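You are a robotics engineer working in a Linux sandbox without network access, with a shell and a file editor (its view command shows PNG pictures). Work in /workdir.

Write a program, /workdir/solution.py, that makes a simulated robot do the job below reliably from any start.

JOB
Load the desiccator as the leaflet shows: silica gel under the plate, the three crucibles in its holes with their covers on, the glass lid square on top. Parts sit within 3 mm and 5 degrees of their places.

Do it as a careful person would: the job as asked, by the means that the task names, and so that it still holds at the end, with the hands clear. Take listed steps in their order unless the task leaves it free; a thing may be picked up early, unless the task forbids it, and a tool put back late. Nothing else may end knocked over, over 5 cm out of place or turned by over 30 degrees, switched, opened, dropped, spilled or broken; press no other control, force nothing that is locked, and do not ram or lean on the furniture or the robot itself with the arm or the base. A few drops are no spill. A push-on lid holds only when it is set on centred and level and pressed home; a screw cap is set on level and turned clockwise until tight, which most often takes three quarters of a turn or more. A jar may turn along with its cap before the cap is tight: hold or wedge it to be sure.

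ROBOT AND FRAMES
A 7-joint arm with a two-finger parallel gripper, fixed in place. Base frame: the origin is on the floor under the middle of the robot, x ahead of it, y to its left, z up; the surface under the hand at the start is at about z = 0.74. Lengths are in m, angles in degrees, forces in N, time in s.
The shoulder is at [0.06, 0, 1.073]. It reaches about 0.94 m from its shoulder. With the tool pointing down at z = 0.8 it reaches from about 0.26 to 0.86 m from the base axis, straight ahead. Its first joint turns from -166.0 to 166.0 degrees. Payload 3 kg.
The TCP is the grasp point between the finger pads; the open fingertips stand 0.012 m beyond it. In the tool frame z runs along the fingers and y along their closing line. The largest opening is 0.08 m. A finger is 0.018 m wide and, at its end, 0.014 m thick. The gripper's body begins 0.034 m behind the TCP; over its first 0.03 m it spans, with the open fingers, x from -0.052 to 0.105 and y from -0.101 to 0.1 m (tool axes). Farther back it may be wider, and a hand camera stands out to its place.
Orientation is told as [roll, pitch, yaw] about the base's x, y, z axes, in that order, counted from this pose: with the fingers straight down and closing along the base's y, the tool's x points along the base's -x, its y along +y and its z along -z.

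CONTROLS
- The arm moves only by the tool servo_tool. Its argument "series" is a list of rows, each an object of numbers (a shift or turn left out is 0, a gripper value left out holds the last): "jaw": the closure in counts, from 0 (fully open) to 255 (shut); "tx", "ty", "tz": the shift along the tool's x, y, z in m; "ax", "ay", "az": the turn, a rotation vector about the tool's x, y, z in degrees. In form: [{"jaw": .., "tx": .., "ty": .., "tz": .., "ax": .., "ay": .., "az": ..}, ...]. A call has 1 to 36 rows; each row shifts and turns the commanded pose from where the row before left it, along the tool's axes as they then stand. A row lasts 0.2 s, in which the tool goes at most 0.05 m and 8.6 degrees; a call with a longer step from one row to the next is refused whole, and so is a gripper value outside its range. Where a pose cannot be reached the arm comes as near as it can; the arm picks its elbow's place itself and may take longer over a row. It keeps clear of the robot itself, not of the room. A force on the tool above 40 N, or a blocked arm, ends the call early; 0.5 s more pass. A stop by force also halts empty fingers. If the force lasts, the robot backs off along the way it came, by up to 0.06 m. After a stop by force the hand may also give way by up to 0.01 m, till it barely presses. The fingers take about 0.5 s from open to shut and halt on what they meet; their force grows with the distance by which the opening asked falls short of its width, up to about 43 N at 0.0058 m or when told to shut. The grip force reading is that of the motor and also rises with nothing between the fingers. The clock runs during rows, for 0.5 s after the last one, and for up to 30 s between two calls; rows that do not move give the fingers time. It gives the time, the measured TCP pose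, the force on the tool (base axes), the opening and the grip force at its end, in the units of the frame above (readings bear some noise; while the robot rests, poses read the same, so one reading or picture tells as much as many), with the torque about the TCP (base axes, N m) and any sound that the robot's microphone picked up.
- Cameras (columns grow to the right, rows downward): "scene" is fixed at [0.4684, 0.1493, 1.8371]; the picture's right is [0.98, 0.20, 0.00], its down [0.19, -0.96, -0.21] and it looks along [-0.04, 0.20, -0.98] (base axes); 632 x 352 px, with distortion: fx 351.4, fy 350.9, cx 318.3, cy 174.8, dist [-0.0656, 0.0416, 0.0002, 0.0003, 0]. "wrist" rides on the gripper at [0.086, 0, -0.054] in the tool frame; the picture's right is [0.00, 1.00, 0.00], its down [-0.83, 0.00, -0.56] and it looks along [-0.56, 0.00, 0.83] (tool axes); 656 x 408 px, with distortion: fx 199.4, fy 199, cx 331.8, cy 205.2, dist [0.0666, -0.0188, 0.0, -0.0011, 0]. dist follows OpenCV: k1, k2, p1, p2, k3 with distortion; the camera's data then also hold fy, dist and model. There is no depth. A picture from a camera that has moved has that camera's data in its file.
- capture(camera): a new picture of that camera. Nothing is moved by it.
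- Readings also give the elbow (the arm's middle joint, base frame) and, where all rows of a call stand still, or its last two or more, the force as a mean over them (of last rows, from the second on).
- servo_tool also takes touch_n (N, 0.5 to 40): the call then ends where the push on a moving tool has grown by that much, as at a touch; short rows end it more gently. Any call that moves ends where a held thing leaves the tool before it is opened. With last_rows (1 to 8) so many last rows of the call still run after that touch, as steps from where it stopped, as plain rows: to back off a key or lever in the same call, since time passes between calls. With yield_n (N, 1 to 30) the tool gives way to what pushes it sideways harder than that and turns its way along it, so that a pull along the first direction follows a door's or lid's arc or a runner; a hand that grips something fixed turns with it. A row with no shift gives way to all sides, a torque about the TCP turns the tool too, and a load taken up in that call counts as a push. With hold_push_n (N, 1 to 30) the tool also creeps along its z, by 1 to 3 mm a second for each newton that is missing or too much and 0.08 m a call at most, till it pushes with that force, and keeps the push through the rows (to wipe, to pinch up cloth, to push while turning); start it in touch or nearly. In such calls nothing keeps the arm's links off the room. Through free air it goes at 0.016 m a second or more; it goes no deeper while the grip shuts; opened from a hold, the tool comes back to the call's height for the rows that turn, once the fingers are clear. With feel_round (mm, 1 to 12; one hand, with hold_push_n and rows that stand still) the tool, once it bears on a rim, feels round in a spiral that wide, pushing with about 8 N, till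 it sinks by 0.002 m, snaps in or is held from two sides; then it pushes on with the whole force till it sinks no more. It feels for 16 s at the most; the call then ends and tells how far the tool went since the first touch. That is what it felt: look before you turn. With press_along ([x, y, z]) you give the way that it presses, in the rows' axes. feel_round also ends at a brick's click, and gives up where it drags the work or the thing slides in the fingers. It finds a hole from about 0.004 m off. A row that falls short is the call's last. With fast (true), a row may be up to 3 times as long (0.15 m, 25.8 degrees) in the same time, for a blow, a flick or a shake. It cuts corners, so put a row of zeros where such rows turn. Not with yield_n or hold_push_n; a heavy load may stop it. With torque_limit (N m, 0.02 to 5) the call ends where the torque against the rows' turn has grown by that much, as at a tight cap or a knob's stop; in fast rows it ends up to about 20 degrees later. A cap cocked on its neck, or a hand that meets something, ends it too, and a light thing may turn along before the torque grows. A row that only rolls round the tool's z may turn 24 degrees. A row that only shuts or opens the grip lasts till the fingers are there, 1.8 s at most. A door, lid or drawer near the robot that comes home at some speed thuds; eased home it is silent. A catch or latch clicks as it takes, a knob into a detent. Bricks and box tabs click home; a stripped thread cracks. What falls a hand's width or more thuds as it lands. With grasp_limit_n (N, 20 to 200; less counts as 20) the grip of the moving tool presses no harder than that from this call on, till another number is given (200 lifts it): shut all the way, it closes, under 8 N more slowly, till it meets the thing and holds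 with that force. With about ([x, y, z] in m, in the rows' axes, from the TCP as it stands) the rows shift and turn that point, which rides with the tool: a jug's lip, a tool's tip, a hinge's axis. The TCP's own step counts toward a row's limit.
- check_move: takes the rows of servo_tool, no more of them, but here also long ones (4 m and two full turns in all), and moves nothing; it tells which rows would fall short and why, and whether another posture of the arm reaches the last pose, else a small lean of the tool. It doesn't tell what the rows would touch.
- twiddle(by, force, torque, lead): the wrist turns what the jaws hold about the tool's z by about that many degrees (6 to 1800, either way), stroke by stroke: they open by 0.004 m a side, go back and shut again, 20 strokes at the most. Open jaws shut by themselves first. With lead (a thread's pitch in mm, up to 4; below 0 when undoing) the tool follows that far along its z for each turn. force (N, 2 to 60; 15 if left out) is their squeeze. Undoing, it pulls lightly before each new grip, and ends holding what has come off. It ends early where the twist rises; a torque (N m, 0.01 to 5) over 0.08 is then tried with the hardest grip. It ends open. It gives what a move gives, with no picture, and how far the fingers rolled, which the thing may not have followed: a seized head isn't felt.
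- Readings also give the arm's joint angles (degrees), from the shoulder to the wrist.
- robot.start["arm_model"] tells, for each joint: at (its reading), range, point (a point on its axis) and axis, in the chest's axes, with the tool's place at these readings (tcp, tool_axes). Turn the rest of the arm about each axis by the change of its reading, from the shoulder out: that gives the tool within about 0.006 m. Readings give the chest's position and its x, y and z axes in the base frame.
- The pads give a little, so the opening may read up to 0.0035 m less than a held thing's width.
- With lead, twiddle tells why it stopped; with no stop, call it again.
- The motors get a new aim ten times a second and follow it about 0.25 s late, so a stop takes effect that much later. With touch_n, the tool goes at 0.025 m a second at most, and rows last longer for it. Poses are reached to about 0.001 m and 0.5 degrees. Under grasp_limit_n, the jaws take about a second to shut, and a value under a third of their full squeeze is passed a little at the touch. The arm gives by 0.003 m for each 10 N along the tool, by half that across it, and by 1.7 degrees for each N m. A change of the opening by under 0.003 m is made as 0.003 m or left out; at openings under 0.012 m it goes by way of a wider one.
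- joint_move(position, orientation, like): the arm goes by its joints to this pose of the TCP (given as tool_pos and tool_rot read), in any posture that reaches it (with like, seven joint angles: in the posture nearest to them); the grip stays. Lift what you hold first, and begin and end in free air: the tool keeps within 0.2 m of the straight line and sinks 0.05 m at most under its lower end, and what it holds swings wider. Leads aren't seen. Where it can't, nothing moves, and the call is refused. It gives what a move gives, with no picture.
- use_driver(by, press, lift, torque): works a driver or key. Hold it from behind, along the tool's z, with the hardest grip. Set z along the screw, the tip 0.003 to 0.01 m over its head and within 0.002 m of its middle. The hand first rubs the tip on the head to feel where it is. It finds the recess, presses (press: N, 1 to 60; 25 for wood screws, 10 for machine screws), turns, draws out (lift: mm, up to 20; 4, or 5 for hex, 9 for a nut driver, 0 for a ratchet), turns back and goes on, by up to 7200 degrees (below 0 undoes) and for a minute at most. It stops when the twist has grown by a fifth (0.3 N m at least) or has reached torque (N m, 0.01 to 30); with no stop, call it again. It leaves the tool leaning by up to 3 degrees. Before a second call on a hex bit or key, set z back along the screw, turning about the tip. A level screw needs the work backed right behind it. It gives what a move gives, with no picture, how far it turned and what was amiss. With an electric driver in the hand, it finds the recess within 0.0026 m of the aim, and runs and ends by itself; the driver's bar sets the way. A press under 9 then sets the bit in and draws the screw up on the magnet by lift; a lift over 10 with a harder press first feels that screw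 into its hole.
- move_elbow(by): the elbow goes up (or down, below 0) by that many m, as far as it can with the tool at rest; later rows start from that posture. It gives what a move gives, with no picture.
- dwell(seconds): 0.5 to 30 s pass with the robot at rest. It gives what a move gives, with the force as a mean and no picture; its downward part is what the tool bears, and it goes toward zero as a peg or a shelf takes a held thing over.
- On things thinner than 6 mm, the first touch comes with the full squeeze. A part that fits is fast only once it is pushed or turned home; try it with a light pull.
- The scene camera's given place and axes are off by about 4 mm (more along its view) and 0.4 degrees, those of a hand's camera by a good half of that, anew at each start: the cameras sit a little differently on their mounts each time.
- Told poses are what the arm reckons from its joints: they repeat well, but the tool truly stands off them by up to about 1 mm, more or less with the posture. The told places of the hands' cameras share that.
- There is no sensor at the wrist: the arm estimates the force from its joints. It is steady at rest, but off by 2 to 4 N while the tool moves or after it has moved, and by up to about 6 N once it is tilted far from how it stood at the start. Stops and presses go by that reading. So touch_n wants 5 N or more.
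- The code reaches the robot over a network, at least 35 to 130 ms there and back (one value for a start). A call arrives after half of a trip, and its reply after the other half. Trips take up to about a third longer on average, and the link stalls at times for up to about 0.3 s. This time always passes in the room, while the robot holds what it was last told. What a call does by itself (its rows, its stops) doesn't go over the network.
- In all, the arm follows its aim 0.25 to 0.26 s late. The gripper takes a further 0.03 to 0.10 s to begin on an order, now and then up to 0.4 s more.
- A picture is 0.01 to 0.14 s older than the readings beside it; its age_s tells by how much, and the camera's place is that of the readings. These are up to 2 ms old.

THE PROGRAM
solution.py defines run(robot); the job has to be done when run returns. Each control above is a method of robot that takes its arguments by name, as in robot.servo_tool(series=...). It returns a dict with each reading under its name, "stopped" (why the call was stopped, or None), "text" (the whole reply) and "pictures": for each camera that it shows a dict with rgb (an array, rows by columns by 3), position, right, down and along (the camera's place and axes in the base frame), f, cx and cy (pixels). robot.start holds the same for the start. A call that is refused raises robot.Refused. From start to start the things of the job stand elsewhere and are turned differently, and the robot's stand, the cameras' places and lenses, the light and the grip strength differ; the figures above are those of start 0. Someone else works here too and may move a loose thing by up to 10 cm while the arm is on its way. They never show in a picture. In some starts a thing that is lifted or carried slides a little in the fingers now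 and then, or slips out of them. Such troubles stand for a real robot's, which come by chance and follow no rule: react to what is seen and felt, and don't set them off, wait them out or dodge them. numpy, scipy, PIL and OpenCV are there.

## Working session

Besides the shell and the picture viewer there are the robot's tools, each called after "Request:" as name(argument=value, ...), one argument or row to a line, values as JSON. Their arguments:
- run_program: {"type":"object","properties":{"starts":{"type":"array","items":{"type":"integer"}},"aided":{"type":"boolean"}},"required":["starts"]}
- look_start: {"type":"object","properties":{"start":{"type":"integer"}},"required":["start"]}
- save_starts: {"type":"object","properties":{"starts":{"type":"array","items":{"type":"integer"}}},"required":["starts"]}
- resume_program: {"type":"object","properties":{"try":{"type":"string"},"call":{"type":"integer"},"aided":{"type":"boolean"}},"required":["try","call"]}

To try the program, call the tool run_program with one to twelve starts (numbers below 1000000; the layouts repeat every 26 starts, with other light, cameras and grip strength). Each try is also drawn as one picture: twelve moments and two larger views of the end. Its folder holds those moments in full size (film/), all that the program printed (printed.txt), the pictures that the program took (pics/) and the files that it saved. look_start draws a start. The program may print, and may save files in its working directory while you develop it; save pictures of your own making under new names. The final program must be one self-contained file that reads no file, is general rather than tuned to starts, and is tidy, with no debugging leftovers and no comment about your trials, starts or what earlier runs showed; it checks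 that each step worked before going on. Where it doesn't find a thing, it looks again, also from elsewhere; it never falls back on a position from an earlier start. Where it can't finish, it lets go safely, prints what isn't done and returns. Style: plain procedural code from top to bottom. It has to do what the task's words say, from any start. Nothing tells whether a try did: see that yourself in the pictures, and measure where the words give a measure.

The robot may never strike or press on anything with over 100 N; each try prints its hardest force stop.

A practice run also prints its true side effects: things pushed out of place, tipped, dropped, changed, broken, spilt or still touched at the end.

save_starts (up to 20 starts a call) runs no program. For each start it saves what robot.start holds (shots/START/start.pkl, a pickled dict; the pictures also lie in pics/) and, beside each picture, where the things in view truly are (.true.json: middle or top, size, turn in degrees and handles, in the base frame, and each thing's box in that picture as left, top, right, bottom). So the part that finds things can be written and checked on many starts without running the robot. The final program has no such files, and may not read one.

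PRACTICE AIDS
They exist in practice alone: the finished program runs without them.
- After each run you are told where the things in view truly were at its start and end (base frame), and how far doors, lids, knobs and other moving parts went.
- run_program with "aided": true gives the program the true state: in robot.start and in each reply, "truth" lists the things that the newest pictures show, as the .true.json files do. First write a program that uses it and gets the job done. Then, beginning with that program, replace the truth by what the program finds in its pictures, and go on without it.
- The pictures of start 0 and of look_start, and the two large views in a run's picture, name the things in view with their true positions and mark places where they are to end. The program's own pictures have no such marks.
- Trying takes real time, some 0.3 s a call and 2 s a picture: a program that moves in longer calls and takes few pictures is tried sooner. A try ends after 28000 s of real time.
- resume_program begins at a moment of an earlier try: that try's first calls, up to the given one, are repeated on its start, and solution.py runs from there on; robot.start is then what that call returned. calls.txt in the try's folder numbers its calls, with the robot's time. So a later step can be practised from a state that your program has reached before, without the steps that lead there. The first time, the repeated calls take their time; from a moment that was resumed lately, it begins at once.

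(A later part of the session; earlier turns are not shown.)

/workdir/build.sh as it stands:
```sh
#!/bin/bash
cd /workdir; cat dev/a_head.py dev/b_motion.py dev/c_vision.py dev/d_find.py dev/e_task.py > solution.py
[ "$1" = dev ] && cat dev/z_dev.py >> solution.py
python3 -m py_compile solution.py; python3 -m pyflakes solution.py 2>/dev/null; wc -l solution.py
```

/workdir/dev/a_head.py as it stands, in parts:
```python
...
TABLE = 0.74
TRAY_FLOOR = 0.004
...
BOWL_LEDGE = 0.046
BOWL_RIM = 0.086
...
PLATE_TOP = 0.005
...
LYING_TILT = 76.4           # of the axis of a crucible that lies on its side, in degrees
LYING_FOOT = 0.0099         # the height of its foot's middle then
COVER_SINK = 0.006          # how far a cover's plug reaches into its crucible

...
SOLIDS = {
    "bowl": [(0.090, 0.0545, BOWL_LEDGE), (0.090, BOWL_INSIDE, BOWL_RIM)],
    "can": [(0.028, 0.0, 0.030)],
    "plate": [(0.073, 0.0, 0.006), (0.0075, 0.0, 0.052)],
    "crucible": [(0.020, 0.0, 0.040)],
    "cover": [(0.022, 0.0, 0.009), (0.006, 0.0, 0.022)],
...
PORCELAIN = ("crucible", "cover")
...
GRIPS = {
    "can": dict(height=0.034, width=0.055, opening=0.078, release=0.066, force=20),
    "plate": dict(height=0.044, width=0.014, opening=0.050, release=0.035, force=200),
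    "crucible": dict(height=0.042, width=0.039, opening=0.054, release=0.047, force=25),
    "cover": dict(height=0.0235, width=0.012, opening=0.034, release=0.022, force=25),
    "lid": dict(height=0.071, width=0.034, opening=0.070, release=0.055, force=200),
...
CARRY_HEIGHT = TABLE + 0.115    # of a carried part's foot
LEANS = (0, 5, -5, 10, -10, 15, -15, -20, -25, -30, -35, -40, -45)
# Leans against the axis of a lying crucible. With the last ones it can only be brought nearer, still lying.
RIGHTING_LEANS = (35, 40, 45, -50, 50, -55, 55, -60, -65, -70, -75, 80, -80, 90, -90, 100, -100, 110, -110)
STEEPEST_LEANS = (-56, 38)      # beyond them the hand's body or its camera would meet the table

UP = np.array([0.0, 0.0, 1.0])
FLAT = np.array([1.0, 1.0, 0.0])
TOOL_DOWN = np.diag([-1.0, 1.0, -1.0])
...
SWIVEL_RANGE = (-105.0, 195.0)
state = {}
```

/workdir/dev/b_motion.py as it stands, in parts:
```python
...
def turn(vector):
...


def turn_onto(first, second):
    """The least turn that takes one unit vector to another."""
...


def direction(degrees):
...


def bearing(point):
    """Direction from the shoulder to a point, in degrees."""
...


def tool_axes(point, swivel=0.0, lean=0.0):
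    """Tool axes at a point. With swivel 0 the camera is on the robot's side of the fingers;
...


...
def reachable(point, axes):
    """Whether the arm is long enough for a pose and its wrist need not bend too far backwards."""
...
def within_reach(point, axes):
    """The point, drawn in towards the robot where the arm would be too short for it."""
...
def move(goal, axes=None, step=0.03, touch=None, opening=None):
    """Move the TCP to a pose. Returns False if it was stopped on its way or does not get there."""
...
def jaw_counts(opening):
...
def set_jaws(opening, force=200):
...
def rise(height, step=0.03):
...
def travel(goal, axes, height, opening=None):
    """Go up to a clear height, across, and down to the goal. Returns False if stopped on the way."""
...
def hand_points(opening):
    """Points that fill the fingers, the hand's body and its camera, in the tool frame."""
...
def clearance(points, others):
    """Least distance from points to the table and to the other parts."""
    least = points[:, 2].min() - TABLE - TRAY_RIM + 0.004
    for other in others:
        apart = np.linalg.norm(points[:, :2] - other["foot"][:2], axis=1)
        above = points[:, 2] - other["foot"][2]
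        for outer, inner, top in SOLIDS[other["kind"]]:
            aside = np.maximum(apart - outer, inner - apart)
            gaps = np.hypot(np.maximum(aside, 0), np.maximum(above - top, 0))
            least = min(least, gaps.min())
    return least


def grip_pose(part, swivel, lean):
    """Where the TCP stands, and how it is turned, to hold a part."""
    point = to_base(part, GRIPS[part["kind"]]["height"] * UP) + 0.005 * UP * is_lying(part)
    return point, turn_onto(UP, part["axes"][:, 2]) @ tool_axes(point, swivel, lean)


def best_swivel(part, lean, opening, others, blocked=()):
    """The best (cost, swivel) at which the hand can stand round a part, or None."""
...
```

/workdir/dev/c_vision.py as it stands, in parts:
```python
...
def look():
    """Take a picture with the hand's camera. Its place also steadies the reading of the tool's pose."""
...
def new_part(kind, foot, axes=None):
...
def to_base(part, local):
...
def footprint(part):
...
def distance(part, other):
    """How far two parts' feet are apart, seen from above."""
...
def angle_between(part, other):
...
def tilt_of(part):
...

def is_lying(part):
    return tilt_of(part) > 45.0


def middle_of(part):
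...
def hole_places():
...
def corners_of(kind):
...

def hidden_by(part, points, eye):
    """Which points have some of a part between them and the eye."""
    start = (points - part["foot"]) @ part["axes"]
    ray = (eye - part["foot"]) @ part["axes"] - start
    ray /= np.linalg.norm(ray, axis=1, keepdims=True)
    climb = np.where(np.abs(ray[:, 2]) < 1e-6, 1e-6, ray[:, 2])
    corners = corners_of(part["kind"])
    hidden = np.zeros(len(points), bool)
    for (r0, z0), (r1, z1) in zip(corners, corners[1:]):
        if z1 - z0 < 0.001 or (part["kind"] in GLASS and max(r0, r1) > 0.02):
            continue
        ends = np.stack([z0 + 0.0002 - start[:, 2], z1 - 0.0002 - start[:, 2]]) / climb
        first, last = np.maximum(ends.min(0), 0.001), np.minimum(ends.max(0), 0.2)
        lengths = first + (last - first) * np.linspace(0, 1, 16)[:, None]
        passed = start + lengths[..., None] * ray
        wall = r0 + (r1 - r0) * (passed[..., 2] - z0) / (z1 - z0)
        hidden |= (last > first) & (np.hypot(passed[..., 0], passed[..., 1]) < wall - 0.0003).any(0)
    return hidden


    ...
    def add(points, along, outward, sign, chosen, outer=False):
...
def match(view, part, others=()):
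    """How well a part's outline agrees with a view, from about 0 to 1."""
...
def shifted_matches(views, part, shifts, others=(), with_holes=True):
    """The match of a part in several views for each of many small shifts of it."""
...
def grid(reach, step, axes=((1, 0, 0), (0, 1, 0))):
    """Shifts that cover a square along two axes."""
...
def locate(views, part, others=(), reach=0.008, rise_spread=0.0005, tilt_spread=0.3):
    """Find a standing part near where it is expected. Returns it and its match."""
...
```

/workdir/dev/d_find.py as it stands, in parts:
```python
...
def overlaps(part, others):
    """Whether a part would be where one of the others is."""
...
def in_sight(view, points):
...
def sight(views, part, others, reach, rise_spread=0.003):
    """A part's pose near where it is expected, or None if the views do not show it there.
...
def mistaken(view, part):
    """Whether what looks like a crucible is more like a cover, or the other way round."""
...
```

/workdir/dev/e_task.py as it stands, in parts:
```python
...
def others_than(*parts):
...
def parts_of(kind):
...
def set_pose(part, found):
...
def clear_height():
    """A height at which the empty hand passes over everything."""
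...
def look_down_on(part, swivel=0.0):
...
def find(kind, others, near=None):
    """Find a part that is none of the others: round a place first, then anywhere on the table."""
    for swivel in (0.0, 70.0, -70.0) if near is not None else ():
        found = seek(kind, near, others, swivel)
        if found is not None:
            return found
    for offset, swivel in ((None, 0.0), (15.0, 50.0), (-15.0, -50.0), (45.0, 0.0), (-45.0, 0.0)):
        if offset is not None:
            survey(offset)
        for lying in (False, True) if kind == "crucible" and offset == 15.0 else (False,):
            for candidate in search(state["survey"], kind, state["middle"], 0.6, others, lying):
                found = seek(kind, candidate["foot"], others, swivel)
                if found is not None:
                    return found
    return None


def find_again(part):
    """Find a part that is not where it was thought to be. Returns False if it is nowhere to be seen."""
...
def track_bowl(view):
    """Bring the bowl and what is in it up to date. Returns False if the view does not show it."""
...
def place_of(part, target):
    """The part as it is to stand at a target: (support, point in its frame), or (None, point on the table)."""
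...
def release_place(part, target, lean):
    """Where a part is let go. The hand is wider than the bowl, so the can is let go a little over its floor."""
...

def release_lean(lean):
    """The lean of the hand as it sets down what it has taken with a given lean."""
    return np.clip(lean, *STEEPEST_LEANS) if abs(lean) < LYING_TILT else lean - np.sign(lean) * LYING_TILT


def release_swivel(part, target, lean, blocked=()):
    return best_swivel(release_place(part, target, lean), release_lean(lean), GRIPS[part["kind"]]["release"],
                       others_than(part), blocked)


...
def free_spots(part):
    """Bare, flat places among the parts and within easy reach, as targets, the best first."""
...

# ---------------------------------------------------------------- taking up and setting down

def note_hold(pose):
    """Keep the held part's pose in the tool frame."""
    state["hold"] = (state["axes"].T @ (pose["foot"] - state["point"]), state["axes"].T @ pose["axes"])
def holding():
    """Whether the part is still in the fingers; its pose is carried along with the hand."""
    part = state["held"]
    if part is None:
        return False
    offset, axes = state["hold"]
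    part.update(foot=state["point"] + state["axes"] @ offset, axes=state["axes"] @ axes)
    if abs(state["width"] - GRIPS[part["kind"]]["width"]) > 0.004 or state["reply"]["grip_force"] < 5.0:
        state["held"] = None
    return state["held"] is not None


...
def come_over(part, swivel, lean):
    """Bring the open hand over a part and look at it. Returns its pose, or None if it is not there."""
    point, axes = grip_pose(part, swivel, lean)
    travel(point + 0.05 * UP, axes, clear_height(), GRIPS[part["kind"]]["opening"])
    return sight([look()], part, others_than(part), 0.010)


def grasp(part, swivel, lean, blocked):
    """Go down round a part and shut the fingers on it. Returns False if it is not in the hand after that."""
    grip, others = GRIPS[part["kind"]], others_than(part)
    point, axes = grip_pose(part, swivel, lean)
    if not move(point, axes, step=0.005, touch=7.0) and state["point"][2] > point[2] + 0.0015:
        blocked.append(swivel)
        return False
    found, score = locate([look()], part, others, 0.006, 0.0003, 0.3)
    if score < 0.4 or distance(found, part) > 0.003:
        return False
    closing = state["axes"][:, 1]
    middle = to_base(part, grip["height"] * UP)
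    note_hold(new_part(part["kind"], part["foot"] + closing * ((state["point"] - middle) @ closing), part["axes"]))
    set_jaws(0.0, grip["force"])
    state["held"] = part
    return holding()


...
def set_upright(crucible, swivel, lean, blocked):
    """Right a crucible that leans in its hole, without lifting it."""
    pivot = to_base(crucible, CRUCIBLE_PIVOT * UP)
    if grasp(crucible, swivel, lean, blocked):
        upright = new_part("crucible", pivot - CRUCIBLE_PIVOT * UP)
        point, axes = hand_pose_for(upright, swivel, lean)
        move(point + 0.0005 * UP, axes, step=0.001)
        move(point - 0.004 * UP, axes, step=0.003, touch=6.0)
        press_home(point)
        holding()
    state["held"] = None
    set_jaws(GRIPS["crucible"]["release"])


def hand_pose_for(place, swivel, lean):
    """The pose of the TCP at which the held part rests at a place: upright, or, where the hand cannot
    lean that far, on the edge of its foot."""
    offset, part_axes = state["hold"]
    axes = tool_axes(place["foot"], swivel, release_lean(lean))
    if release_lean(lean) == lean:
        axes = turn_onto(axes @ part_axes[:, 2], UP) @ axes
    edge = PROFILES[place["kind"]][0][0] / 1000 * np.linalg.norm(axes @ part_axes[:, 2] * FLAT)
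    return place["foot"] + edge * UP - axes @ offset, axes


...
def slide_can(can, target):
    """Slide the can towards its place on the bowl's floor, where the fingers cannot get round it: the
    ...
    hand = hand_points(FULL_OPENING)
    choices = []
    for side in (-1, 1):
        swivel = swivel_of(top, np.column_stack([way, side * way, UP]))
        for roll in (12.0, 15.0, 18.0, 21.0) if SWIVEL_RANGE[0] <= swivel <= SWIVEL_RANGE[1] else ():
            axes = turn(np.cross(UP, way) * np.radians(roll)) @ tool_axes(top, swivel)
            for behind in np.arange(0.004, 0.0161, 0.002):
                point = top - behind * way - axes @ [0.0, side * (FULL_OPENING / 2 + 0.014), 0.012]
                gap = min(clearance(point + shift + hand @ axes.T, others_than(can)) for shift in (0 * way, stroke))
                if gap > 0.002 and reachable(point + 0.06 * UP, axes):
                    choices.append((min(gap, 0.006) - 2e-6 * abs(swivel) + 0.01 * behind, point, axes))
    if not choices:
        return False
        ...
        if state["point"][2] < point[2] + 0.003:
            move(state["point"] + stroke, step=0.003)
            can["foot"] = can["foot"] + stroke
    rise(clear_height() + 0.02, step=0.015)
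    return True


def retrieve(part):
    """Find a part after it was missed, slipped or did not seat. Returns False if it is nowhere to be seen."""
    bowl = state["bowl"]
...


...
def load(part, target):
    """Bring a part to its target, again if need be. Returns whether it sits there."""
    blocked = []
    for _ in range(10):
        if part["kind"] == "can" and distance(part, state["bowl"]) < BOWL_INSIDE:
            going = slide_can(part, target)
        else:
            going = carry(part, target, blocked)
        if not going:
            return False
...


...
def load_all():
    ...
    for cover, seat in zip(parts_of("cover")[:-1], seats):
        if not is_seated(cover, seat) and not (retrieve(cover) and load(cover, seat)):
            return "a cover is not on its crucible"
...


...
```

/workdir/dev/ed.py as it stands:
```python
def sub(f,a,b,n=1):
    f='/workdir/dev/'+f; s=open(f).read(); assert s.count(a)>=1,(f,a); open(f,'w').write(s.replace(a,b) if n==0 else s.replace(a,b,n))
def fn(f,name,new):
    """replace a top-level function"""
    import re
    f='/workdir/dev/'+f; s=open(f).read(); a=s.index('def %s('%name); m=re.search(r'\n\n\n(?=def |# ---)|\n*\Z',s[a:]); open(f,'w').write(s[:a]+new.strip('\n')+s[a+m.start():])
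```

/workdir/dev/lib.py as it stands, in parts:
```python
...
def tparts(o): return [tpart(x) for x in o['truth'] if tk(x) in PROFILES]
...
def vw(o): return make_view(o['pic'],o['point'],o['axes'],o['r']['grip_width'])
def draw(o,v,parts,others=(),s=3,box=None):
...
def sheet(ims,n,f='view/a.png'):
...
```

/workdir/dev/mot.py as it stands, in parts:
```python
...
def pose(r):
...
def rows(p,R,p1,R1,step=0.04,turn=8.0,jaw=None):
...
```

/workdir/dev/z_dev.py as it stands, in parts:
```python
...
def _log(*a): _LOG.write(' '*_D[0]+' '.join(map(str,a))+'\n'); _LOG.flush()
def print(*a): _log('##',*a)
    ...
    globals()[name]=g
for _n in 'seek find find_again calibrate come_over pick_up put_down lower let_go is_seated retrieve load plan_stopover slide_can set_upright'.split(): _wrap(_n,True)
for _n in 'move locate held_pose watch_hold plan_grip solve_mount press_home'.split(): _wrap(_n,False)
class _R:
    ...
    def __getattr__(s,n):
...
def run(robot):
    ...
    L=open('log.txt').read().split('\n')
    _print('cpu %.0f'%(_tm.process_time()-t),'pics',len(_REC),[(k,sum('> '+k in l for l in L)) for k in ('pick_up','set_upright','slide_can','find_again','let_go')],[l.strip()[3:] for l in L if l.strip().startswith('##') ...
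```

```bash
cd /workdir; cp -r dev dev_bak1; python3 - <<'E'
exec(open('/workdir/dev/ed.py').read())
sub('a_head.py','''# Leans against the axis of a lying crucible. With the last ones it can only be brought nearer, still lying.
RIGHTING_LEANS = (35, 40, 45, -50, 50, -55, 55, -60, -65, -70, -75, 80, -80, 90, -90, 100, -100, 110, -110)
STEEPEST_LEANS = (-56, 38)      # beyond them the hand's body or its camera would meet the table
''','''RIGHTING_LEANS = range(-55, 40, 5)
RIGHTING_OPENING = 0.066
''')
sub('a_head.py','''LYING_FOOT = 0.0099         # the height of its foot's middle then
''','')
sub('b_motion.py',''' + 0.005 * UP * is_lying(part)''','')
sub('b_motion.py','''def grip_pose(part''','''def room_at(point, axes, hand, others):
    """The clearance of the hand in a pose; none if the arm cannot take that pose."""
    return clearance(point + hand @ axes.T, others) if reachable(point, axes) else 0.0


def grip_pose(part''')
sub('b_motion.py','''        point, axes = grip_pose(part, swivel, lean)
        if reachable(point, axes):
            gap = clearance(point + hand @ axes.T, others)
            cost = abs(swivel - (0.0 if lean >= 0 else 180.0)) / 60.0
            cost += 3.0 * sum(abs(swivel - bad) < 20.0 for bad in blocked)
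            if gap > 0.002:
                choices.append((cost + 0.03 / min(gap, 0.015) - 2.0, swivel))
''','''        gap = room_at(*grip_pose(part, swivel, lean), hand, others)
        if gap > 0.002:
            cost = abs(swivel - (0.0 if lean >= 0 else 180.0)) / 60.0
            cost += 3.0 * sum(abs(swivel - bad) < 20.0 for bad in blocked)
            choices.append((cost + 0.03 / min(gap, 0.015) - 2.0, swivel))
''')
sub('b_motion.py','''        for outer, inner, top in SOLIDS[other["kind"]]:''','''        for outer, inner, top in SOLIDS[other["kind"]]:''')
sub('c_vision.py','''def is_lying(part):''','''def has_fallen(part):''')
for f in ('c_vision.py','d_find.py','e_task.py'): sub(f,'is_lying(','has_fallen(',0)
sub('c_vision.py','''def hidden_by(part''','''def resting(kind, point, axes):
    """A part that is turned in a given way, with its middle over a point and its lowest edge at that height."""
    radii, heights = corners_of(kind).T
    lowest = (heights * axes[2, 2] - radii * np.hypot(*axes[:2, 2])).min()
    return new_part(kind, point - lowest * UP - middle_of(new_part(kind, np.zeros(3), axes)) * FLAT, axes)


def hidden_by(part''')
fn('d_find.py','search','''
def search(views, kind, middle, reach, others, fallen=False, floor=None):
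    """Parts of a kind that may stand, or have fallen over, round a middle, the likeliest first.
    They rest on the table or a tray unless the height of another floor is given."""
    side, dislike, headings = (0.1, 0.0, 12) if reach > 0.3 else (0.05, 1.0, 24)
    if floor is None:
        floor = TABLE + (0.0 if kind == "bowl" else 0.75 * TRAY_FLOOR)
    stances = [np.eye(3)]
    if fallen:
        stances = [turn(np.radians(LYING_TILT) * direction(360 * k / headings)) for k in range(headings)] + [TOOL_DOWN]
    tiles = middle * FLAT + floor * UP + grid(reach, side)
    radius = np.linalg.norm((tiles - state["shoulder"])[:, :2], axis=1)
    shifts = grid(side / 2, 0.0025)
    count = int(round(np.sqrt(len(shifts))))
    found = []
    for tile in tiles[(radius > 0.3) & (radius < 1.02)]:
        showing = [view for view in views if in_sight(view, tile + grid(side / 2, side / 2)).any()]
        for axes in stances if showing else ():
            part = resting(kind, tile, axes)
            scores = shifted_matches(showing, part, shifts, with_holes=False).reshape(count, count)
            peaks = (scores >= cv2.dilate(scores, np.ones((9, 9)))) & (scores > 0.25)
            found += [(scores.flat[k], new_part(kind, part["foot"] + shifts[k], axes)) for k in np.flatnonzero(peaks)]
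    chosen = []
    for _, part in sorted(found, key=lambda entry: dislike * np.linalg.norm(entry[1]["foot"] - middle) - entry[0]):
        if len(chosen) < 3 and not overlaps(part, list(others) + chosen):
            chosen.append(part)
    return chosen
''')
fn('d_find.py','spot_in','''
def spot_in(view, kind, place, others, reach=0.15, floors=(None,)):
    """A part of a kind that a view shows round a place, or None."""
    seen = []
    for fallen in (False, True) if kind == "crucible" else (False,):
        for floor in floors:
            for candidate in search([view], kind, place, reach, others, fallen, floor):
                found = sight([view], candidate, others, 0.004)
                if found is not None and not mistaken(view, found):
                    seen.append((match(view, found, others), found))
                    break
        if any(score > 0.75 for score, _ in seen):
            break
    return max(seen, key=lambda entry: entry[0])[1] if seen else None
''')
sub('e_task.py','''        for lying in (False, True) if kind == "crucible" and offset == 15.0 else (False,):
            for candidate in search(state["survey"], kind, state["middle"], 0.6, others, lying):''','''        for fallen in (False, True) if kind == "crucible" and offset == 15.0 else (False,):
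            for candidate in search(state["survey"], kind, state["middle"], 0.6, others, fallen):''')
s=open('dev/e_task.py').read(); a=s.index('def release_lean'); b=s.index('def release_swivel'); open('dev/e_task.py','w').write(s[:a]+s[b:])
sub('e_task.py','''    return best_swivel(release_place(part, target, lean), release_lean(lean), GRIPS[part["kind"]]["release"],
                       others_than(part), blocked)''','''    opening = GRIPS[part["kind"]]["release"]
    return best_swivel(release_place(part, target, lean), lean, opening, others_than(part), blocked)''')
sub('e_task.py','for lean in RIGHTING_LEANS if has_fallen(part) else LEANS:','for lean in LEANS:')
fn('e_task.py','hand_pose_for','''
def hand_pose_for(place, swivel, lean):
    """The pose of the TCP at which the held part stands upright at a place."""
    offset, part_axes = state["hold"]
    axes = tool_axes(place["foot"], swivel, lean)
    axes = turn_onto(axes @ part_axes[:, 2], UP) @ axes
    return place["foot"] - axes @ offset, axes
''')
sub('e_task.py','''

# ---------------------------------------------------------------- taking up and setting down
''','''

def fallen_grips(part):
    """Poses (cost, point, axes) of the open hand round a crucible that has fallen over: across its mouth,
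    or, where there is no room for that, any way round its middle."""
    hand, others = hand_points(RIGHTING_OPENING), others_than(part)
    middle, axis = middle_of(part), part["axes"][:, 2]
    floor = part["foot"][2] - resting(part["kind"], np.zeros(3), part["axes"])["foot"][2]
    across = np.degrees(np.arctan2(axis[1], axis[0])) - bearing(middle)
    grips = []
    for swivel in np.arange(SWIVEL_RANGE[0] + (across - SWIVEL_RANGE[0]) % 15.0, SWIVEL_RANGE[1], 15.0):
        for lean in RIGHTING_LEANS:
            axes = tool_axes(middle, swivel, lean)
            askew = abs(axes[:, 1] @ axis)
            aims = [(3.0, middle), (4.0, middle - 0.007 * axes[:, 2] * FLAT)]
            if askew < 0.05:
                aims.append((0.0, to_base(part, (SOLIDS["crucible"][0][2] - 0.002) * UP)))
            for cost, aim in aims:
                tips = 0.012 * abs(axes[2, 2]) + 0.009 * abs(axes[2, 0])
                point = aim * FLAT + max(aim[2] + 0.002, floor + tips + 0.0085, TABLE + tips + 0.0085) * UP
                gap = room_at(point, axes, hand, others)
                if gap > 0.002:
                    cost += 6.0 * askew * (1.0 - askew ** 2) + 0.01 / min(gap, 0.01) + abs(lean) / 40
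                    grips.append((cost, point, axes))
    return grips


def plan_righting(part):
    """For a crucible that has fallen over: the poses of the hand to take it and to set it down upright,
    or else on its side where it is easier to take. Returns None if there are none."""
    options = []
    for cost, point, axes in fallen_grips(part):
        for lean in RIGHTING_LEANS:
            tilt = tilt_of(dict(axes=tool_axes(point, 0.0, lean) @ axes.T @ part["axes"]))
            if tilt < 18.0:
                options.append((cost + abs(lean) / 40 + tilt / 6, point, axes, lean))
            elif abs(tilt - LYING_TILT) < 25.0:
                options.append((cost + abs(lean) / 40 + abs(tilt - LYING_TILT) / 6 + 20.0, point, axes, lean))
    hand, others, spots = hand_points(RIGHTING_OPENING), others_than(part), free_spots(part)[:8]
    for _, point, axes, lean in sorted(options, key=lambda option: option[0]):
        choices = []
        for _, spot in spots:
            outward = direction(bearing(spot))
            for swivel in np.arange(SWIVEL_RANGE[0], SWIVEL_RANGE[1] + 1, 30.0):
                goal_axes = tool_axes(spot, swivel, lean)
                change = goal_axes @ axes.T
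                place = resting(part["kind"], spot, change @ part["axes"])
                goal = place["foot"] + change @ (point - part["foot"])
                if room_at(goal + 0.003 * UP, goal_axes, hand, others) > 0.003:
                    room = min(distance(place, other) - footprint(other) for other in others)
                    choices.append(((place["axes"][:, 2] - goal_axes[:, 2]) @ outward - 20 * room, goal, goal_axes))
        if choices:
            return (point, axes), min(choices, key=lambda choice: choice[0])[1:]
    return None


# ---------------------------------------------------------------- taking up and setting down
''')
sub('e_task.py','''    if abs(state["width"] - GRIPS[part["kind"]]["width"]) > 0.004 or state["reply"]["grip_force"] < 5.0:''','''    least, most = state["hold_widths"]
    if not least < state["width"] < most or state["reply"]["grip_force"] < 5.0:''')
sub('e_task.py','''    state["held"] = part
    return holding()''','''    state.update(held=part, hold_widths=(grip["width"] - 0.004, grip["width"] + 0.004))
    return holding()''')
sub('e_task.py','''def hand_pose_for(''','''def right_fallen(part):
    """One go at standing a fallen crucible up, or at bringing it where that can be done.
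    Returns False if there is no way to."""
    plan = plan_righting(part)
    if plan is None:
        return False
    (point, axes), (goal, goal_axes) = plan
    travel(point + 0.05 * UP, axes, clear_height(), RIGHTING_OPENING)
    found = sight([look()], part, others_than(part), 0.010)
    if found is None:
        return True
    shift, turned = (middle_of(found) - middle_of(part)) * FLAT, angle_between(found, part)
    set_pose(part, found)
    if np.linalg.norm(shift) > 0.006 or turned > 10.0:
        return True
    move(point + shift, axes, step=0.005, touch=7.0)
    if state["point"][2] < point[2] + 0.005:
        note_hold(part)
        set_jaws(0.0, GRIPS["crucible"]["force"])
        state.update(held=part, hold_widths=(0.018, 0.054))
    if holding() and move(within_reach(state["point"] + 0.01 * UP - 0.03 * axes[:, 2], axes), step=0.015) and holding():
        if travel(goal + 0.02 * UP, goal_axes, CARRY_HEIGHT + 0.045) and holding():
            move(goal - 0.003 * UP, step=0.003, touch=6.0)
    if holding():
        move(state["point"] * FLAT + (goal[2] - 0.003) * UP, step=0.003, touch=6.0)
    holding()
    state["held"] = None
    set_jaws(RIGHTING_OPENING)
    rise(clear_height(), step=0.015)
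    return True


def hand_pose_for(''')
sub('e_task.py','''            move(state["point"] + stroke, step=0.003)
''','''            move(state["point"] - 0.001 * UP, step=0.001)
            move(state["point"] + stroke - 0.0005 * UP, step=0.003)
''')
sub('e_task.py','''                gap = min(clearance(point + shift + hand @ axes.T, others_than(can)) for shift in (0 * way, stroke))
                if gap > 0.002 and reachable(point + 0.06 * UP, axes):''','''                gap = min(room_at(point + shift, axes, hand, others_than(can)) for shift in (0 * way, stroke, 0.06 * UP))
                if gap > 0.002:''')
fn('e_task.py','retrieve','''
def retrieve(part, target):
    """Find a part after it was missed, slipped or did not seat. Returns False if it is nowhere to be seen."""
    bowl = state["bowl"]
    if distance(part, bowl) < footprint(bowl) + 0.02:
        view = look_down_on(bowl)
        if not track_bowl(view):
            if not find_again(bowl):
                return False
            view = look_down_on(bowl)
        place = place_of(part, target)
        found = sight([view], place if part["kind"] == "can" else part, others_than(part), 0.03)
        if found is None:
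            floors = [place["foot"][2], TABLE + (BOWL_LEDGE + PLATE_TOP if part["kind"] in PORCELAIN else BOWL_RIM)]
            alike = [other for other in others_than(part) if other["kind"] == part["kind"]]
            found = spot_in(view, part["kind"], bowl["foot"], alike, 0.05, floors)
        if found is not None and distance(found, bowl) < footprint(bowl):
            set_pose(part, found)
            return True
    return find_again(part)
''')
sub('e_task.py','retrieve(part):\n            return False','retrieve(part, target):\n            return False')
sub('e_task.py','retrieve(cover)','retrieve(cover, seat)')
sub('e_task.py','''            going = slide_can(part, target)
''','''            going = slide_can(part, target)
        elif has_fallen(part):
            going = right_fallen(part)
''')
sub('e_task.py','for _ in range(10):\n        if part["kind"] == "can"','for _ in range(12):\n        if part["kind"] == "can"')
sub('z_dev.py','slide_can set_upright','slide_can set_upright right_fallen')
sub('z_dev.py',"'find_again','let_go')","'find_again','let_go','right_fallen')")
sub('z_dev.py',"[(k,sum('> '+k in l for l in L)) for k in","' '.join('%s:%d'%(k,sum('> '+k in l for l in L)) for k in")
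sub('z_dev.py',"'right_fallen')],","'right_fallen')),")
E
cat > dev/t_lie.py <<'E'
exec(open('/workdir/dev/lib.py').read()); rload=load; exec(open('/workdir/dev/e_task.py').read()); load=rload
D=load('/workdir/runs/023_start23'); o=D[52]; state['mount_error']=o['cal']; v=vw(o)
state['parts']=o['parts']; state['survey']=[vw(q) for q in D[:3]]; state['held']=None
for p in state['parts']: state[p['kind']]=p
c=[p for p in parts_of('crucible') if p['foot'][2]>0.83][0]
f=spot_in(v,'crucible',c['foot'],others_than(c)); set_pose(c,f); print(f['foot'],tilt_of(f),len(free_spots(c)))
def show():
    t=time.time(); P=plan_righting(c)
    if P is None: return '-'
    (p,a),(g,ga)=P; ln=lambda a:np.degrees(np.arcsin(-a[2,0]))
    return '%s%.0f/%.0f'%('U' if tilt_of(dict(axes=ga@a.T@c['axes']))<20 else 'L',ln(a),ln(ga))+('(%.0fs)'%(time.time()-t) if time.time()-t>3 else '')
print(show()); b=state['bowl']['foot']
for d,ang in [(0.1,a) for a in range(-60,300,45)]+[(0.13,-90),(0.13,-45),(0.16,-60),(0.25,-60),(0.33,-30),(0.37,-30),(0.04,-90)]:
    out=[]; m=b+d*direction(ang)
    if d<0.05: m=to_base(state['plate'],hole_places()[2])
    for h in range(0,360,45):
        set_pose(c,resting('crucible',m,turn(np.radians(LYING_TILT)*direction(h+90+ang)))); out.append(show())
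    set_pose(c,resting('crucible',m,TOOL_DOWN)); out.append(show())
    print(d,ang,'r%.2f'%np.linalg.norm((m-state['shoulder'])[:2]),*out)
E
./build.sh dev; python3 dev/t_lie.py
```

```text
1495 solution.pyTraceback (most recent call last):
  File "/workdir/dev/t_lie.py", line 6, in <module>
    f=spot_in(v,'crucible',c['foot'],others_than(c)); set_pose(c,f); print(f['foot'],tilt_of(f),len(free_spots(c)))
                                                      ~~~~~~~~^^^^^
  File "<string>", line 14, in set_pose
TypeError: 'NoneType' object is not subscriptable
```

```bash
cd /workdir; cat > dev/t_lie2.py <<'E'
exec(open('/workdir/dev/lib.py').read()); rload=load; exec(open('/workdir/dev/e_task.py').read()); load=rload
D=load('/workdir/runs/023_start23'); o=D[52]; state['mount_error']=o['cal']; v=vw(o)
state['parts']=o['parts']; c=[p for p in parts_of('crucible') if p['foot'][2]>0.83][0]; oth=others_than(c)
L=[p for p in tparts(o) if p['tilt']>40][0]; ims=[]
for q in search([v],'crucible',c['foot'],0.15,oth,True):
    f,s=locate([v],locate([v],q,oth,0.004,0.003,2.0)[0],oth,0.002,0.003,2.0)
    print(np.round((middle_of(q)-middle_of(L))*1000),tilt_of(q),match(v,q),match(v,q,oth),s,mistaken(v,f)); ims.append(draw(o,v,[f],oth,s=5,box=400))
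sheet(ims,3)
E
python3 dev/t_lie2.py
```

```text
[-15.  65.   3.] 76.40000000000002 0.40789477627682574 0.22025541666984033 0.24130550533055195 False
[10. -2.  3.] 76.4 0.31000435042023283 0.3051444584977182 0.2903547071482004 False
[ 95. -92.   3.] 76.39999999999999 0.33754241373193306 0.33754241373193306 0.40773089501010773 False
```

View /workdir/view/a.png

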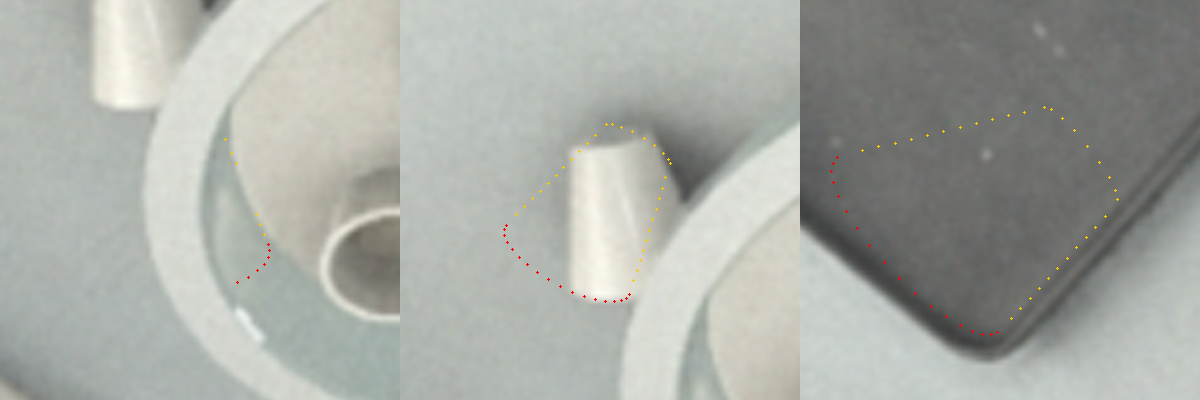

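```bash
cd /workdir; cat >> dev/t_lie2.py <<'E'
m=middle_of(L)*FLAT+(TABLE+0.003)*UP; sh=grid(0.01,0.0025); shf=grid(0.01,0.001)
for h in range(0,360,15):
    p=resting('crucible',m,turn(np.radians(LYING_TILT)*direction(h)))
    a=shifted_matches([v],p,sh); b=shifted_matches([v],p,shf,oth)
    if b.max()>0.33: print(h,'%.2f %.2f'%(a.max(),b.max()),shf[b.argmax()],np.round(locate([v],locate([v],p,oth,0.01,0.003,2.0)[0],oth,0.002,0.003,2.0)[1],2))
E
python3 dev/t_lie2.py | tail -n +4
```

```text
90 0.42 0.51 [-0.005 -0.001  0.   ] 0.52
105 0.24 0.35 [-0.009 -0.005  0.   ] 0.42
165 0.33 0.35 [-0.008  0.     0.   ] 0.41
180 0.40 0.49 [-0.005  0.001  0.   ] 0.52
195 0.55 0.85 [0. 0. 0.] 0.75
210 0.39 0.58 [-0.001 -0.002  0.   ] 0.92
225 0.24 0.47 [-0.005 -0.01   0.   ] 0.36
240 0.26 0.41 [ 0.    -0.009  0.   ] 0.36
330 0.34 0.50 [0.001 0.009 0.   ] 0.53
345 0.33 0.44 [0.001 0.008 0.   ] 0.51
```

```bash
cd /workdir; python3 - <<'E'
exec(open('/workdir/dev/ed.py').read())
fn('d_find.py','overlaps','''
def overlaps(part, others):
    """Whether a part would be where one of the others is; there is room under the bowl's flange."""
    for other in others:
        slack = 0.012 + 0.008 * (other["kind"] == "bowl") + 0.006 * has_fallen(part)
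        if np.linalg.norm((middle_of(part) - middle_of(other)) * FLAT) < footprint(part) + footprint(other) - slack:
            return True
    return False
''')
E
python3 dev/t_lie.py
```

```text
[0.62875467 0.32464041 0.78194216] 177.2084115746409 7
-
0.1 -60 r0.57 U-45/30 L-25/-25 L-25/-0 L-25/-25 L-25/-25 L-25/-25 L-25/-0 L-25/-25 L-50/35
0.1 -15 r0.64 U-40/35 L-25/-25 L-25/-0 L-25/-25 L-25/-25 L-25/-25 L-25/-0 L-25/-25 L-50/35
0.1 30 r0.67 U-25/35 L-25/-25 L-25/-0 L-25/-25 L-25/-25 L-25/-25 L-25/-0 L-25/-25 -
0.1 75 r0.65 U-40/35 L-25/-25 L-25/-0 L-25/-25 L-25/-25 L-25/-25 L-25/-0 L-25/-25 -
0.1 120 r0.59 U-30/35 L-25/-25 L-25/-0 L-25/-25 L-25/-25 L-25/-25 L-25/-0 L-25/-25 -
0.1 165 r0.51 L-5/-5 - - - - - - - -
0.1 210 r0.47 L-5/-5 - - - - - - - -
0.1 255 r0.50 - - - - - - - - -
0.13 -90 r0.51 U10/-55 U-40/35 L-15/-15 L-15/-15 L-15/-15 L-15/-15 L-15/-15 U20/-55 L-50/30
0.13 -45 r0.61 U-40/35 U-40/35 L-5/-0 L-15/-15 L-10/-10 L-15/-15 L-5/-0 U25/-50 L-50/30
0.16 -60 r0.58 U-40/35 U-40/35 L-0/-0 L10/10 L5/5 L-30/-30 L-0/-0 U15/-55 L-50/30
0.25 -60 r0.60 L-0/-0 U-40/35 U-40/35 L-0/-0 L-0/-0 U15/-55 U20/-55 L-0/-0 L25/-55
0.33 -30 r0.77 U5/-55 U5/-55 L-0/-0 U-50/25 U30/-45 U-40/35 U20/-55 U20/-55 L-50/30
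0.37 -30 r0.80 L10/10 L10/10 L10/10 U25/-50 U30/-45 U-45/30 U20/-55 U25/-50 L30/-50
0.04 -90 r0.55 L-10/-10 L-10/-10 U15/-55 L10/10 L-10/-10 L-10/-10 L-10/-10 L10/10 -
```

```bash
cd /workdir; python3 - <<'E'
exec(open('/workdir/dev/ed.py').read())
sub('d_find.py','''def search(views, kind, middle, reach, others, fallen=False, floor=None):
    """Parts of a kind that may stand, or have fallen over, round a middle, the likeliest first.
    They rest on the table or a tray unless the height of another floor is given."""''','''def search(views, kind, middle, reach, others, tilt=0.0, floor=None):
    """Parts of a kind that may rest round a middle with a given tilt, the likeliest first.
    They are on the table or a tray unless the height of another floor is given."""''')
sub('d_find.py','''    stances = [np.eye(3)]
    if fallen:
        stances = [turn(np.radians(LYING_TILT) * direction(360 * k / headings)) for k in range(headings)] + [TOOL_DOWN]
''','''    stances = [turn(np.radians(tilt) * direction(360 * k / headings)) for k in range(headings if tilt % 180 else 1)]
''')
sub('d_find.py','''    for fallen in (False, True) if kind == "crucible" else (False,):''','''    for tilt in (0.0, LYING_TILT, 180.0) if kind == "crucible" else (0.0,):''')
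sub('d_find.py','others, fallen, floor)','others, tilt, floor)')
sub('e_task.py','''        for fallen in (False, True) if kind == "crucible" and offset == 15.0 else (False,):
            for candidate in search(state["survey"], kind, state["middle"], 0.6, others, fallen):''','''        for tilt in (0.0, LYING_TILT) if kind == "crucible" and offset == 15.0 else (0.0,):
            for candidate in search(state["survey"], kind, state["middle"], 0.6, others, tilt):''')
E
cat > dev/y_chaos.py <<'E'

# ---- practice only: drop each carried part of the listed kinds once, on its way
import os as _os
_KINDS=KINDS
_dropped=set(); _R0=_R; _rng=np.random.default_rng()
class _R(_R0):
    def servo_tool(s,**k):
        p=state.get('held'); rows=k['series']
        if p is not None and p['kind'] in _KINDS and id(p) not in _dropped and state['point'][2]>0.88 and sum(np.hypot(r.get('tx',0),r.get('ty',0)) for r in rows)>0.1:
            _dropped.add(id(p)); n=int(_rng.integers(0,len(rows)-1)); rows=rows[:n+2]; rows[n]['jaw']=jaw_counts(GRIPS[p['kind']]['release']+0.006)
            _log('CHAOS',p['kind'],n,len(k['series'])); r=dict(_R0.__getattr__(s,'servo_tool')(series=rows)); r['stopped']='chaos: the held thing left'; return r
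        return _R0.__getattr__(s,'servo_tool')(**k)
E
cat > build.sh <<'E'
#!/bin/bash
cd /workdir; cat dev/a_head.py dev/b_motion.py dev/c_vision.py dev/d_find.py dev/e_task.py > solution.py
[ "$1" = dev ] && cat dev/z_dev.py >> solution.py
[ -n "$2" ] && sed "s/=KINDS/='$2'.split(',')/" dev/y_chaos.py >> solution.py
python3 -m py_compile solution.py; python3 -m pyflakes solution.py 2>/dev/null; wc -l solution.py
E
python3 dev/t_lie.py | head -2; ./build.sh dev crucible
```

```text
[0.63197095 0.29952941 0.75284485] 77.46793712550358 6
L-20/-25
1508 solution.py
```

Request:
run_program(
  starts=[0,1,2,3,4,5],
  aided=true,
)

```text
start 0: the program ran to its end; ended at 96 s after 53 calls; force stops 0; side effects: none; picture: runs/024_start0/film.png
truly, at the start (base frame, m): desiccator bowl middle [0.516, 0.454, 0.783], turned -26.0 degrees; silica gel can middle [0.808, 0.092, 0.755], turned -9.0 degrees; porcelain plate middle [0.262, 0.552, 0.77], turned -21.0 degrees; crucible middle [0.655, 0.345, 0.764], turned -45.0 degrees; crucible cover middle [0.55, 0.224, 0.753], turned -169.0 degrees; crucible middle [0.706, 0.294, 0.764], turned -45.0 degrees; crucible cover middle [0.646, 0.235, 0.755], turned -45.0 degrees; crucible middle [0.757, 0.243, 0.764], turned -45.0 degrees; crucible cover middle [0.699, 0.182, 0.755], turned -45.0 degrees; desiccator lid middle [0.389, 0.699, 0.783], turned -41.0 degrees; desiccator tray middle [0.331, 0.632, 0.745], turned -41.0 degrees
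truly, at the end (base frame, m): desiccator bowl middle [0.516, 0.454, 0.783], turned -26.0 degrees; silica gel can middle [0.808, 0.092, 0.755], turned -9.0 degrees; porcelain plate middle [0.262, 0.552, 0.77], turned -21.0 degrees; crucible middle [0.655, 0.345, 0.764], turned -45.0 degrees; crucible cover middle [0.55, 0.224, 0.753], turned -169.0 degrees; crucible middle [0.706, 0.294, 0.764], turned -45.0 degrees; crucible cover middle [0.646, 0.235, 0.755], turned -45.0 degrees; crucible middle [0.757, 0.243, 0.764], turned -45.0 degrees; crucible cover middle [0.699, 0.182, 0.755], turned -45.0 degrees; desiccator lid middle [0.389, 0.699, 0.783], turned -41.0 degrees; desiccator tray middle [0.331, 0.632, 0.745], turned -41.0 degrees
cru 176.6/0 cru 248.4/0 cru 320.3/0 cov 232.5/7 cov 254.7/0 cov 327.8/0 lid 276.0/0 pla 272.2/0 can 465.1/0
cpu 13 pics 25 pick_up:0 set_upright:0 slide_can:0 find_again:0 let_go:0 right_fallen:0 ['Not done: a bowl was not found, nor are the steps after that.']

start 1: the program ran to its end; ended at 87 s after 53 calls; force stops 0; side effects: none; picture: runs/024_start1/film.png
truly, at the start (base frame, m): desiccator bowl middle [0.503, 0.501, 0.783], turned -32.0 degrees; silica gel can middle [0.885, 0.156, 0.755], turned -30.0 degrees; porcelain plate middle [0.227, 0.577, 0.77], turned -15.0 degrees; crucible middle [0.655, 0.345, 0.764], turned -45.0 degrees; crucible cover middle [0.518, 0.247, 0.751], turned -119.0 degrees; crucible middle [0.706, 0.294, 0.764], turned -45.0 degrees; crucible cover middle [0.646, 0.235, 0.755], turned -45.0 degrees; crucible middle [0.757, 0.243, 0.764], turned -45.0 degrees; crucible cover middle [0.699, 0.182, 0.755], turned -45.0 degrees; desiccator lid middle [0.338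, 0.736, 0.783], turned -35.0 degrees; crucible tray middle [0.7, 0.24, 0.745], turned -45.0 degrees
truly, at the end (base frame, m): desiccator bowl middle [0.503, 0.501, 0.783], turned -32.0 degrees; silica gel can middle [0.885, 0.156, 0.755], turned -30.0 degrees; porcelain plate middle [0.227, 0.577, 0.77], turned -15.0 degrees; crucible middle [0.655, 0.345, 0.764], turned -45.0 degrees; crucible cover middle [0.518, 0.247, 0.751], turned -119.0 degrees; crucible middle [0.706, 0.294, 0.764], turned -45.0 degrees; crucible cover middle [0.646, 0.235, 0.755], turned -45.0 degrees; crucible middle [0.757, 0.243, 0.764], turned -45.0 degrees; crucible cover middle [0.699, 0.182, 0.755], turned -45.0 degrees; desiccator lid middle [0.338, 0.736, 0.783], turned -35.0 degrees; desiccator tray middle [0.287, 0.664, 0.745], turned -35.0 degrees
cru 217.8/0 cru 289.9/0 cru 362.0/0 cov 254.4/0 cov 302.0/0 cov 374.4/0 lid 287.1/0 pla 286.3/0 can 514.7/0
cpu 12 pics 25 pick_up:0 set_upright:0 slide_can:0 find_again:0 let_go:0 right_fallen:0 ['Not done: a bowl was not found, nor are the steps after that.']

start 2: the program ran to its end; ended at 90 s after 56 calls; force stops 0; side effects: none; picture: runs/024_start2/film.png
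truly, at the start (base frame, m): desiccator bowl middle [0.549, 0.521, 0.783], turned -51.0 degrees; silica gel can middle [0.854, 0.118, 0.755], turned 174.0 degrees; porcelain plate middle [0.244, 0.629, 0.77], turned -37.0 degrees; crucible middle [0.694, 0.369, 0.764], turned -43.0 degrees; crucible cover middle [0.621, 0.218, 0.753], turned 111.0 degrees; crucible middle [0.747, 0.32, 0.764], turned -43.0 degrees; crucible cover middle [0.69, 0.258, 0.755], turned -43.0 degrees; crucible middle [0.8, 0.271, 0.764], turned -43.0 degrees; crucible cover middle [0.744, 0.208, 0.755], turned -43.0 degrees; desiccator lid middle [0.407, 0.734, 0.783], turned -57.0 degrees
truly, at the end (base frame, m): desiccator bowl middle [0.549, 0.521, 0.783], turned -51.0 degrees; silica gel can middle [0.854, 0.118, 0.755], turned 174.0 degrees; porcelain plate middle [0.244, 0.629, 0.77], turned -37.0 degrees; crucible middle [0.694, 0.369, 0.764], turned -43.0 degrees; crucible cover middle [0.621, 0.218, 0.753], turned 111.0 degrees; crucible middle [0.747, 0.32, 0.764], turned -43.0 degrees; crucible cover middle [0.69, 0.258, 0.755], turned -43.0 degrees; crucible middle [0.8, 0.271, 0.764], turned -43.0 degrees; crucible cover middle [0.744, 0.208, 0.755], turned -43.0 degrees; desiccator lid middle [0.407, 0.734, 0.783], turned -57.0 degrees; desiccator tray middle [0.333, 0.686, 0.745], turned -57.0 degrees
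cru 210.1/0 cru 282.1/0 cru 354.3/0 cov 311.4/7 cov 298.4/0 cov 368.8/0 lid 256.0/0 pla 323.6/0 can 505.4/0
cpu 13 pics 27 pick_up:0 set_upright:0 slide_can:0 find_again:0 let_go:0 right_fallen:0 ['Not done: a bowl was not found, nor are the steps after that.']

start 3: the program ran to its end; ended at 89 s after 54 calls; force stops 0; side effects: none; picture: runs/024_start3/film.png
truly, at the start (base frame, m): desiccator bowl middle [0.62, 0.345, 0.783], turned -47.0 degrees; silica gel can middle [0.859, 0.028, 0.759], turned 44.0 degrees; porcelain plate middle [0.337, 0.458, 0.77], turned -34.0 degrees; crucible middle [0.761, 0.239, 0.764], turned -45.0 degrees; crucible cover middle [0.69, 0.085, 0.753], turned 139.0 degrees; crucible middle [0.812, 0.188, 0.764], turned -45.0 degrees; crucible cover middle [0.752, 0.129, 0.755], turned -45.0 degrees; crucible middle [0.863, 0.137, 0.764], turned -45.0 degrees; crucible cover middle [0.805, 0.076, 0.755], turned -45.0 degrees; desiccator lid middle [0.494, 0.572, 0.783], turned -54.0 degrees; crucible tray middle [0.806, 0.134, 0.745], turned -45.0 degrees
truly, at the end (base frame, m): desiccator bowl middle [0.62, 0.345, 0.783], turned -47.0 degrees; silica gel can middle [0.859, 0.028, 0.759], turned 44.0 degrees; porcelain plate middle [0.337, 0.458, 0.77], turned -34.0 degrees; crucible middle [0.761, 0.239, 0.764], turned -45.0 degrees; crucible cover middle [0.69, 0.085, 0.753], turned 139.0 degrees; crucible middle [0.812, 0.188, 0.764], turned -45.0 degrees; crucible cover middle [0.752, 0.129, 0.755], turned -45.0 degrees; crucible middle [0.863, 0.137, 0.764], turned -45.0 degrees; crucible cover middle [0.805, 0.076, 0.755], turned -45.0 degrees; desiccator lid middle [0.494, 0.572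, 0.783], turned -54.0 degrees; desiccator tray middle [0.423, 0.52, 0.745], turned -54.0 degrees
cru 176.4/0 cru 248.0/0 cru 319.9/0 cov 269.3/7 cov 253.1/0 cov 326.5/0 lid 259.6/0 pla 304.7/0 can 397.0/0
cpu 14 pics 26 pick_up:0 set_upright:0 slide_can:0 find_again:0 let_go:0 right_fallen:0 ['Not done: a bowl was not found, nor are the steps after that.']

start 4: the program ran to its end; ended at 91 s after 50 calls; force stops 0; side effects: none; picture: runs/024_start4/film.png
truly, at the start (base frame, m): desiccator bowl middle [0.474, 0.411, 0.783], turned -38.0 degrees; silica gel can middle [0.878, 0.115, 0.755], turned -17.0 degrees; porcelain plate middle [0.221, 0.485, 0.77], turned -25.0 degrees; crucible middle [0.619, 0.31, 0.764], turned -45.0 degrees; crucible cover middle [0.539, 0.24, 0.755], turned 64.0 degrees; crucible middle [0.67, 0.259, 0.764], turned -45.0 degrees; crucible cover middle [0.611, 0.199, 0.755], turned -45.0 degrees; crucible middle [0.721, 0.208, 0.764], turned -45.0 degrees; crucible cover middle [0.663, 0.147, 0.755], turned -45.0 degrees; desiccator lid middle [0.358, 0.623, 0.783], turned -45.0 degrees; desiccator tray middle [0.296, 0.56, 0.745], turned -45.0 degrees
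truly, at the end (base frame, m): desiccator bowl middle [0.474, 0.411, 0.783], turned -38.0 degrees; silica gel can middle [0.878, 0.115, 0.755], turned -17.0 degrees; porcelain plate middle [0.221, 0.485, 0.77], turned -25.0 degrees; crucible middle [0.619, 0.31, 0.764], turned -45.0 degrees; crucible cover middle [0.539, 0.24, 0.755], turned 64.0 degrees; crucible middle [0.67, 0.259, 0.764], turned -45.0 degrees; crucible cover middle [0.611, 0.199, 0.755], turned -45.0 degrees; crucible middle [0.721, 0.208, 0.764], turned -45.0 degrees; crucible cover middle [0.663, 0.147, 0.755], turned -45.0 degrees; desiccator lid middle [0.358, 0.623, 0.783], turned -45.0 degrees; desiccator tray middle [0.296, 0.56, 0.745], turned -45.0 degrees
cru 176.7/0 cru 248.0/0 cru 319.7/0 cov 182.9/0 cov 252.4/0 cov 324.7/0 lid 241.7/0 pla 263.6/0 can 500.8/0
cpu 12 pics 24 pick_up:0 set_upright:0 slide_can:0 find_again:0 let_go:0 right_fallen:0 ['Not done: a bowl was not found, nor are the steps after that.']

start 5: the program ran to its end; ended at 95 s after 54 calls; force stops 0; side effects: none; picture: runs/024_start5/film.png
truly, at the start (base frame, m): desiccator bowl middle [0.498, 0.501, 0.783], turned -53.0 degrees; silica gel can middle [0.797, 0.055, 0.755], turned 66.0 degrees; porcelain plate middle [0.262, 0.58, 0.77], turned -24.0 degrees; crucible middle [0.69, 0.38, 0.764], turned -45.0 degrees; crucible cover middle [0.614, 0.296, 0.755], turned 161.0 degrees; crucible middle [0.741, 0.33, 0.764], turned -45.0 degrees; crucible cover middle [0.682, 0.27, 0.755], turned -45.0 degrees; crucible middle [0.792, 0.279, 0.764], turned -45.0 degrees; crucible cover middle [0.734, 0.218, 0.755], turned -45.0 degrees; desiccator lid middle [0.396, 0.719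, 0.783], turned -44.0 degrees; crucible tray middle [0.735, 0.276, 0.745], turned -45.0 degrees
truly, at the end (base frame, m): desiccator bowl middle [0.498, 0.501, 0.783], turned -53.0 degrees; silica gel can middle [0.797, 0.055, 0.755], turned 66.0 degrees; porcelain plate middle [0.262, 0.58, 0.77], turned -24.0 degrees; crucible middle [0.69, 0.38, 0.764], turned -45.0 degrees; crucible cover middle [0.614, 0.296, 0.755], turned 161.0 degrees; crucible middle [0.741, 0.33, 0.764], turned -45.0 degrees; crucible cover middle [0.682, 0.27, 0.755], turned -45.0 degrees; crucible middle [0.792, 0.279, 0.764], turned -45.0 degrees; crucible cover middle [0.734, 0.218, 0.755], turned -45.0 degrees; desiccator lid middle [0.396, 0.719, 0.783], turned -44.0 degrees; desiccator tray middle [0.335, 0.656, 0.745], turned -44.0 degrees
cru 226.9/0 cru 297.1/0 cru 368.4/0 cov 235.5/0 cov 295.3/0 cov 368.5/0 lid 240.7/0 pla 248.9/0 can 537.0/0
cpu 13 pics 26 pick_up:0 set_upright:0 slide_can:0 find_again:0 let_go:0 right_fallen:0 ['Not done: a bowl was not found, nor are the steps after that.']
```

```bash
cd /workdir; python3 - <<'E'
exec(open('/workdir/dev/ed.py').read())
sub('c_vision.py',"np.hypot(*axes[:2, 2])).min()","np.hypot(*axes[:2, 2])).min(initial=0.0)")
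E
./build.sh dev crucible
cat > dev/ch.sh <<'E'
#!/bin/bash
for r in "$@"; do echo "== $r"; grep -E "CHAOS|< retrieve|< find |[<>] right_fallen|< load False|Error|seated,|set_upright <" /workdir/runs/$r/log.txt | awk '/CHAOS/{on=1} on{print} /seated,/{on=0}' | sed -E 's/^ +//; s/, /,/g; s/crucible/c/; s/\.[0-9]([],])/\1/g; s/ t=[0-9]+//; s/retrieve True/r/; s/right_fallen/rf/' | tr '\n' ' ' | sed 's/CHAOS/\nCHAOS/g' | cut -c1-600; echo; done
E
chmod +x dev/ch.sh
```

```text
1508 solution.py
```

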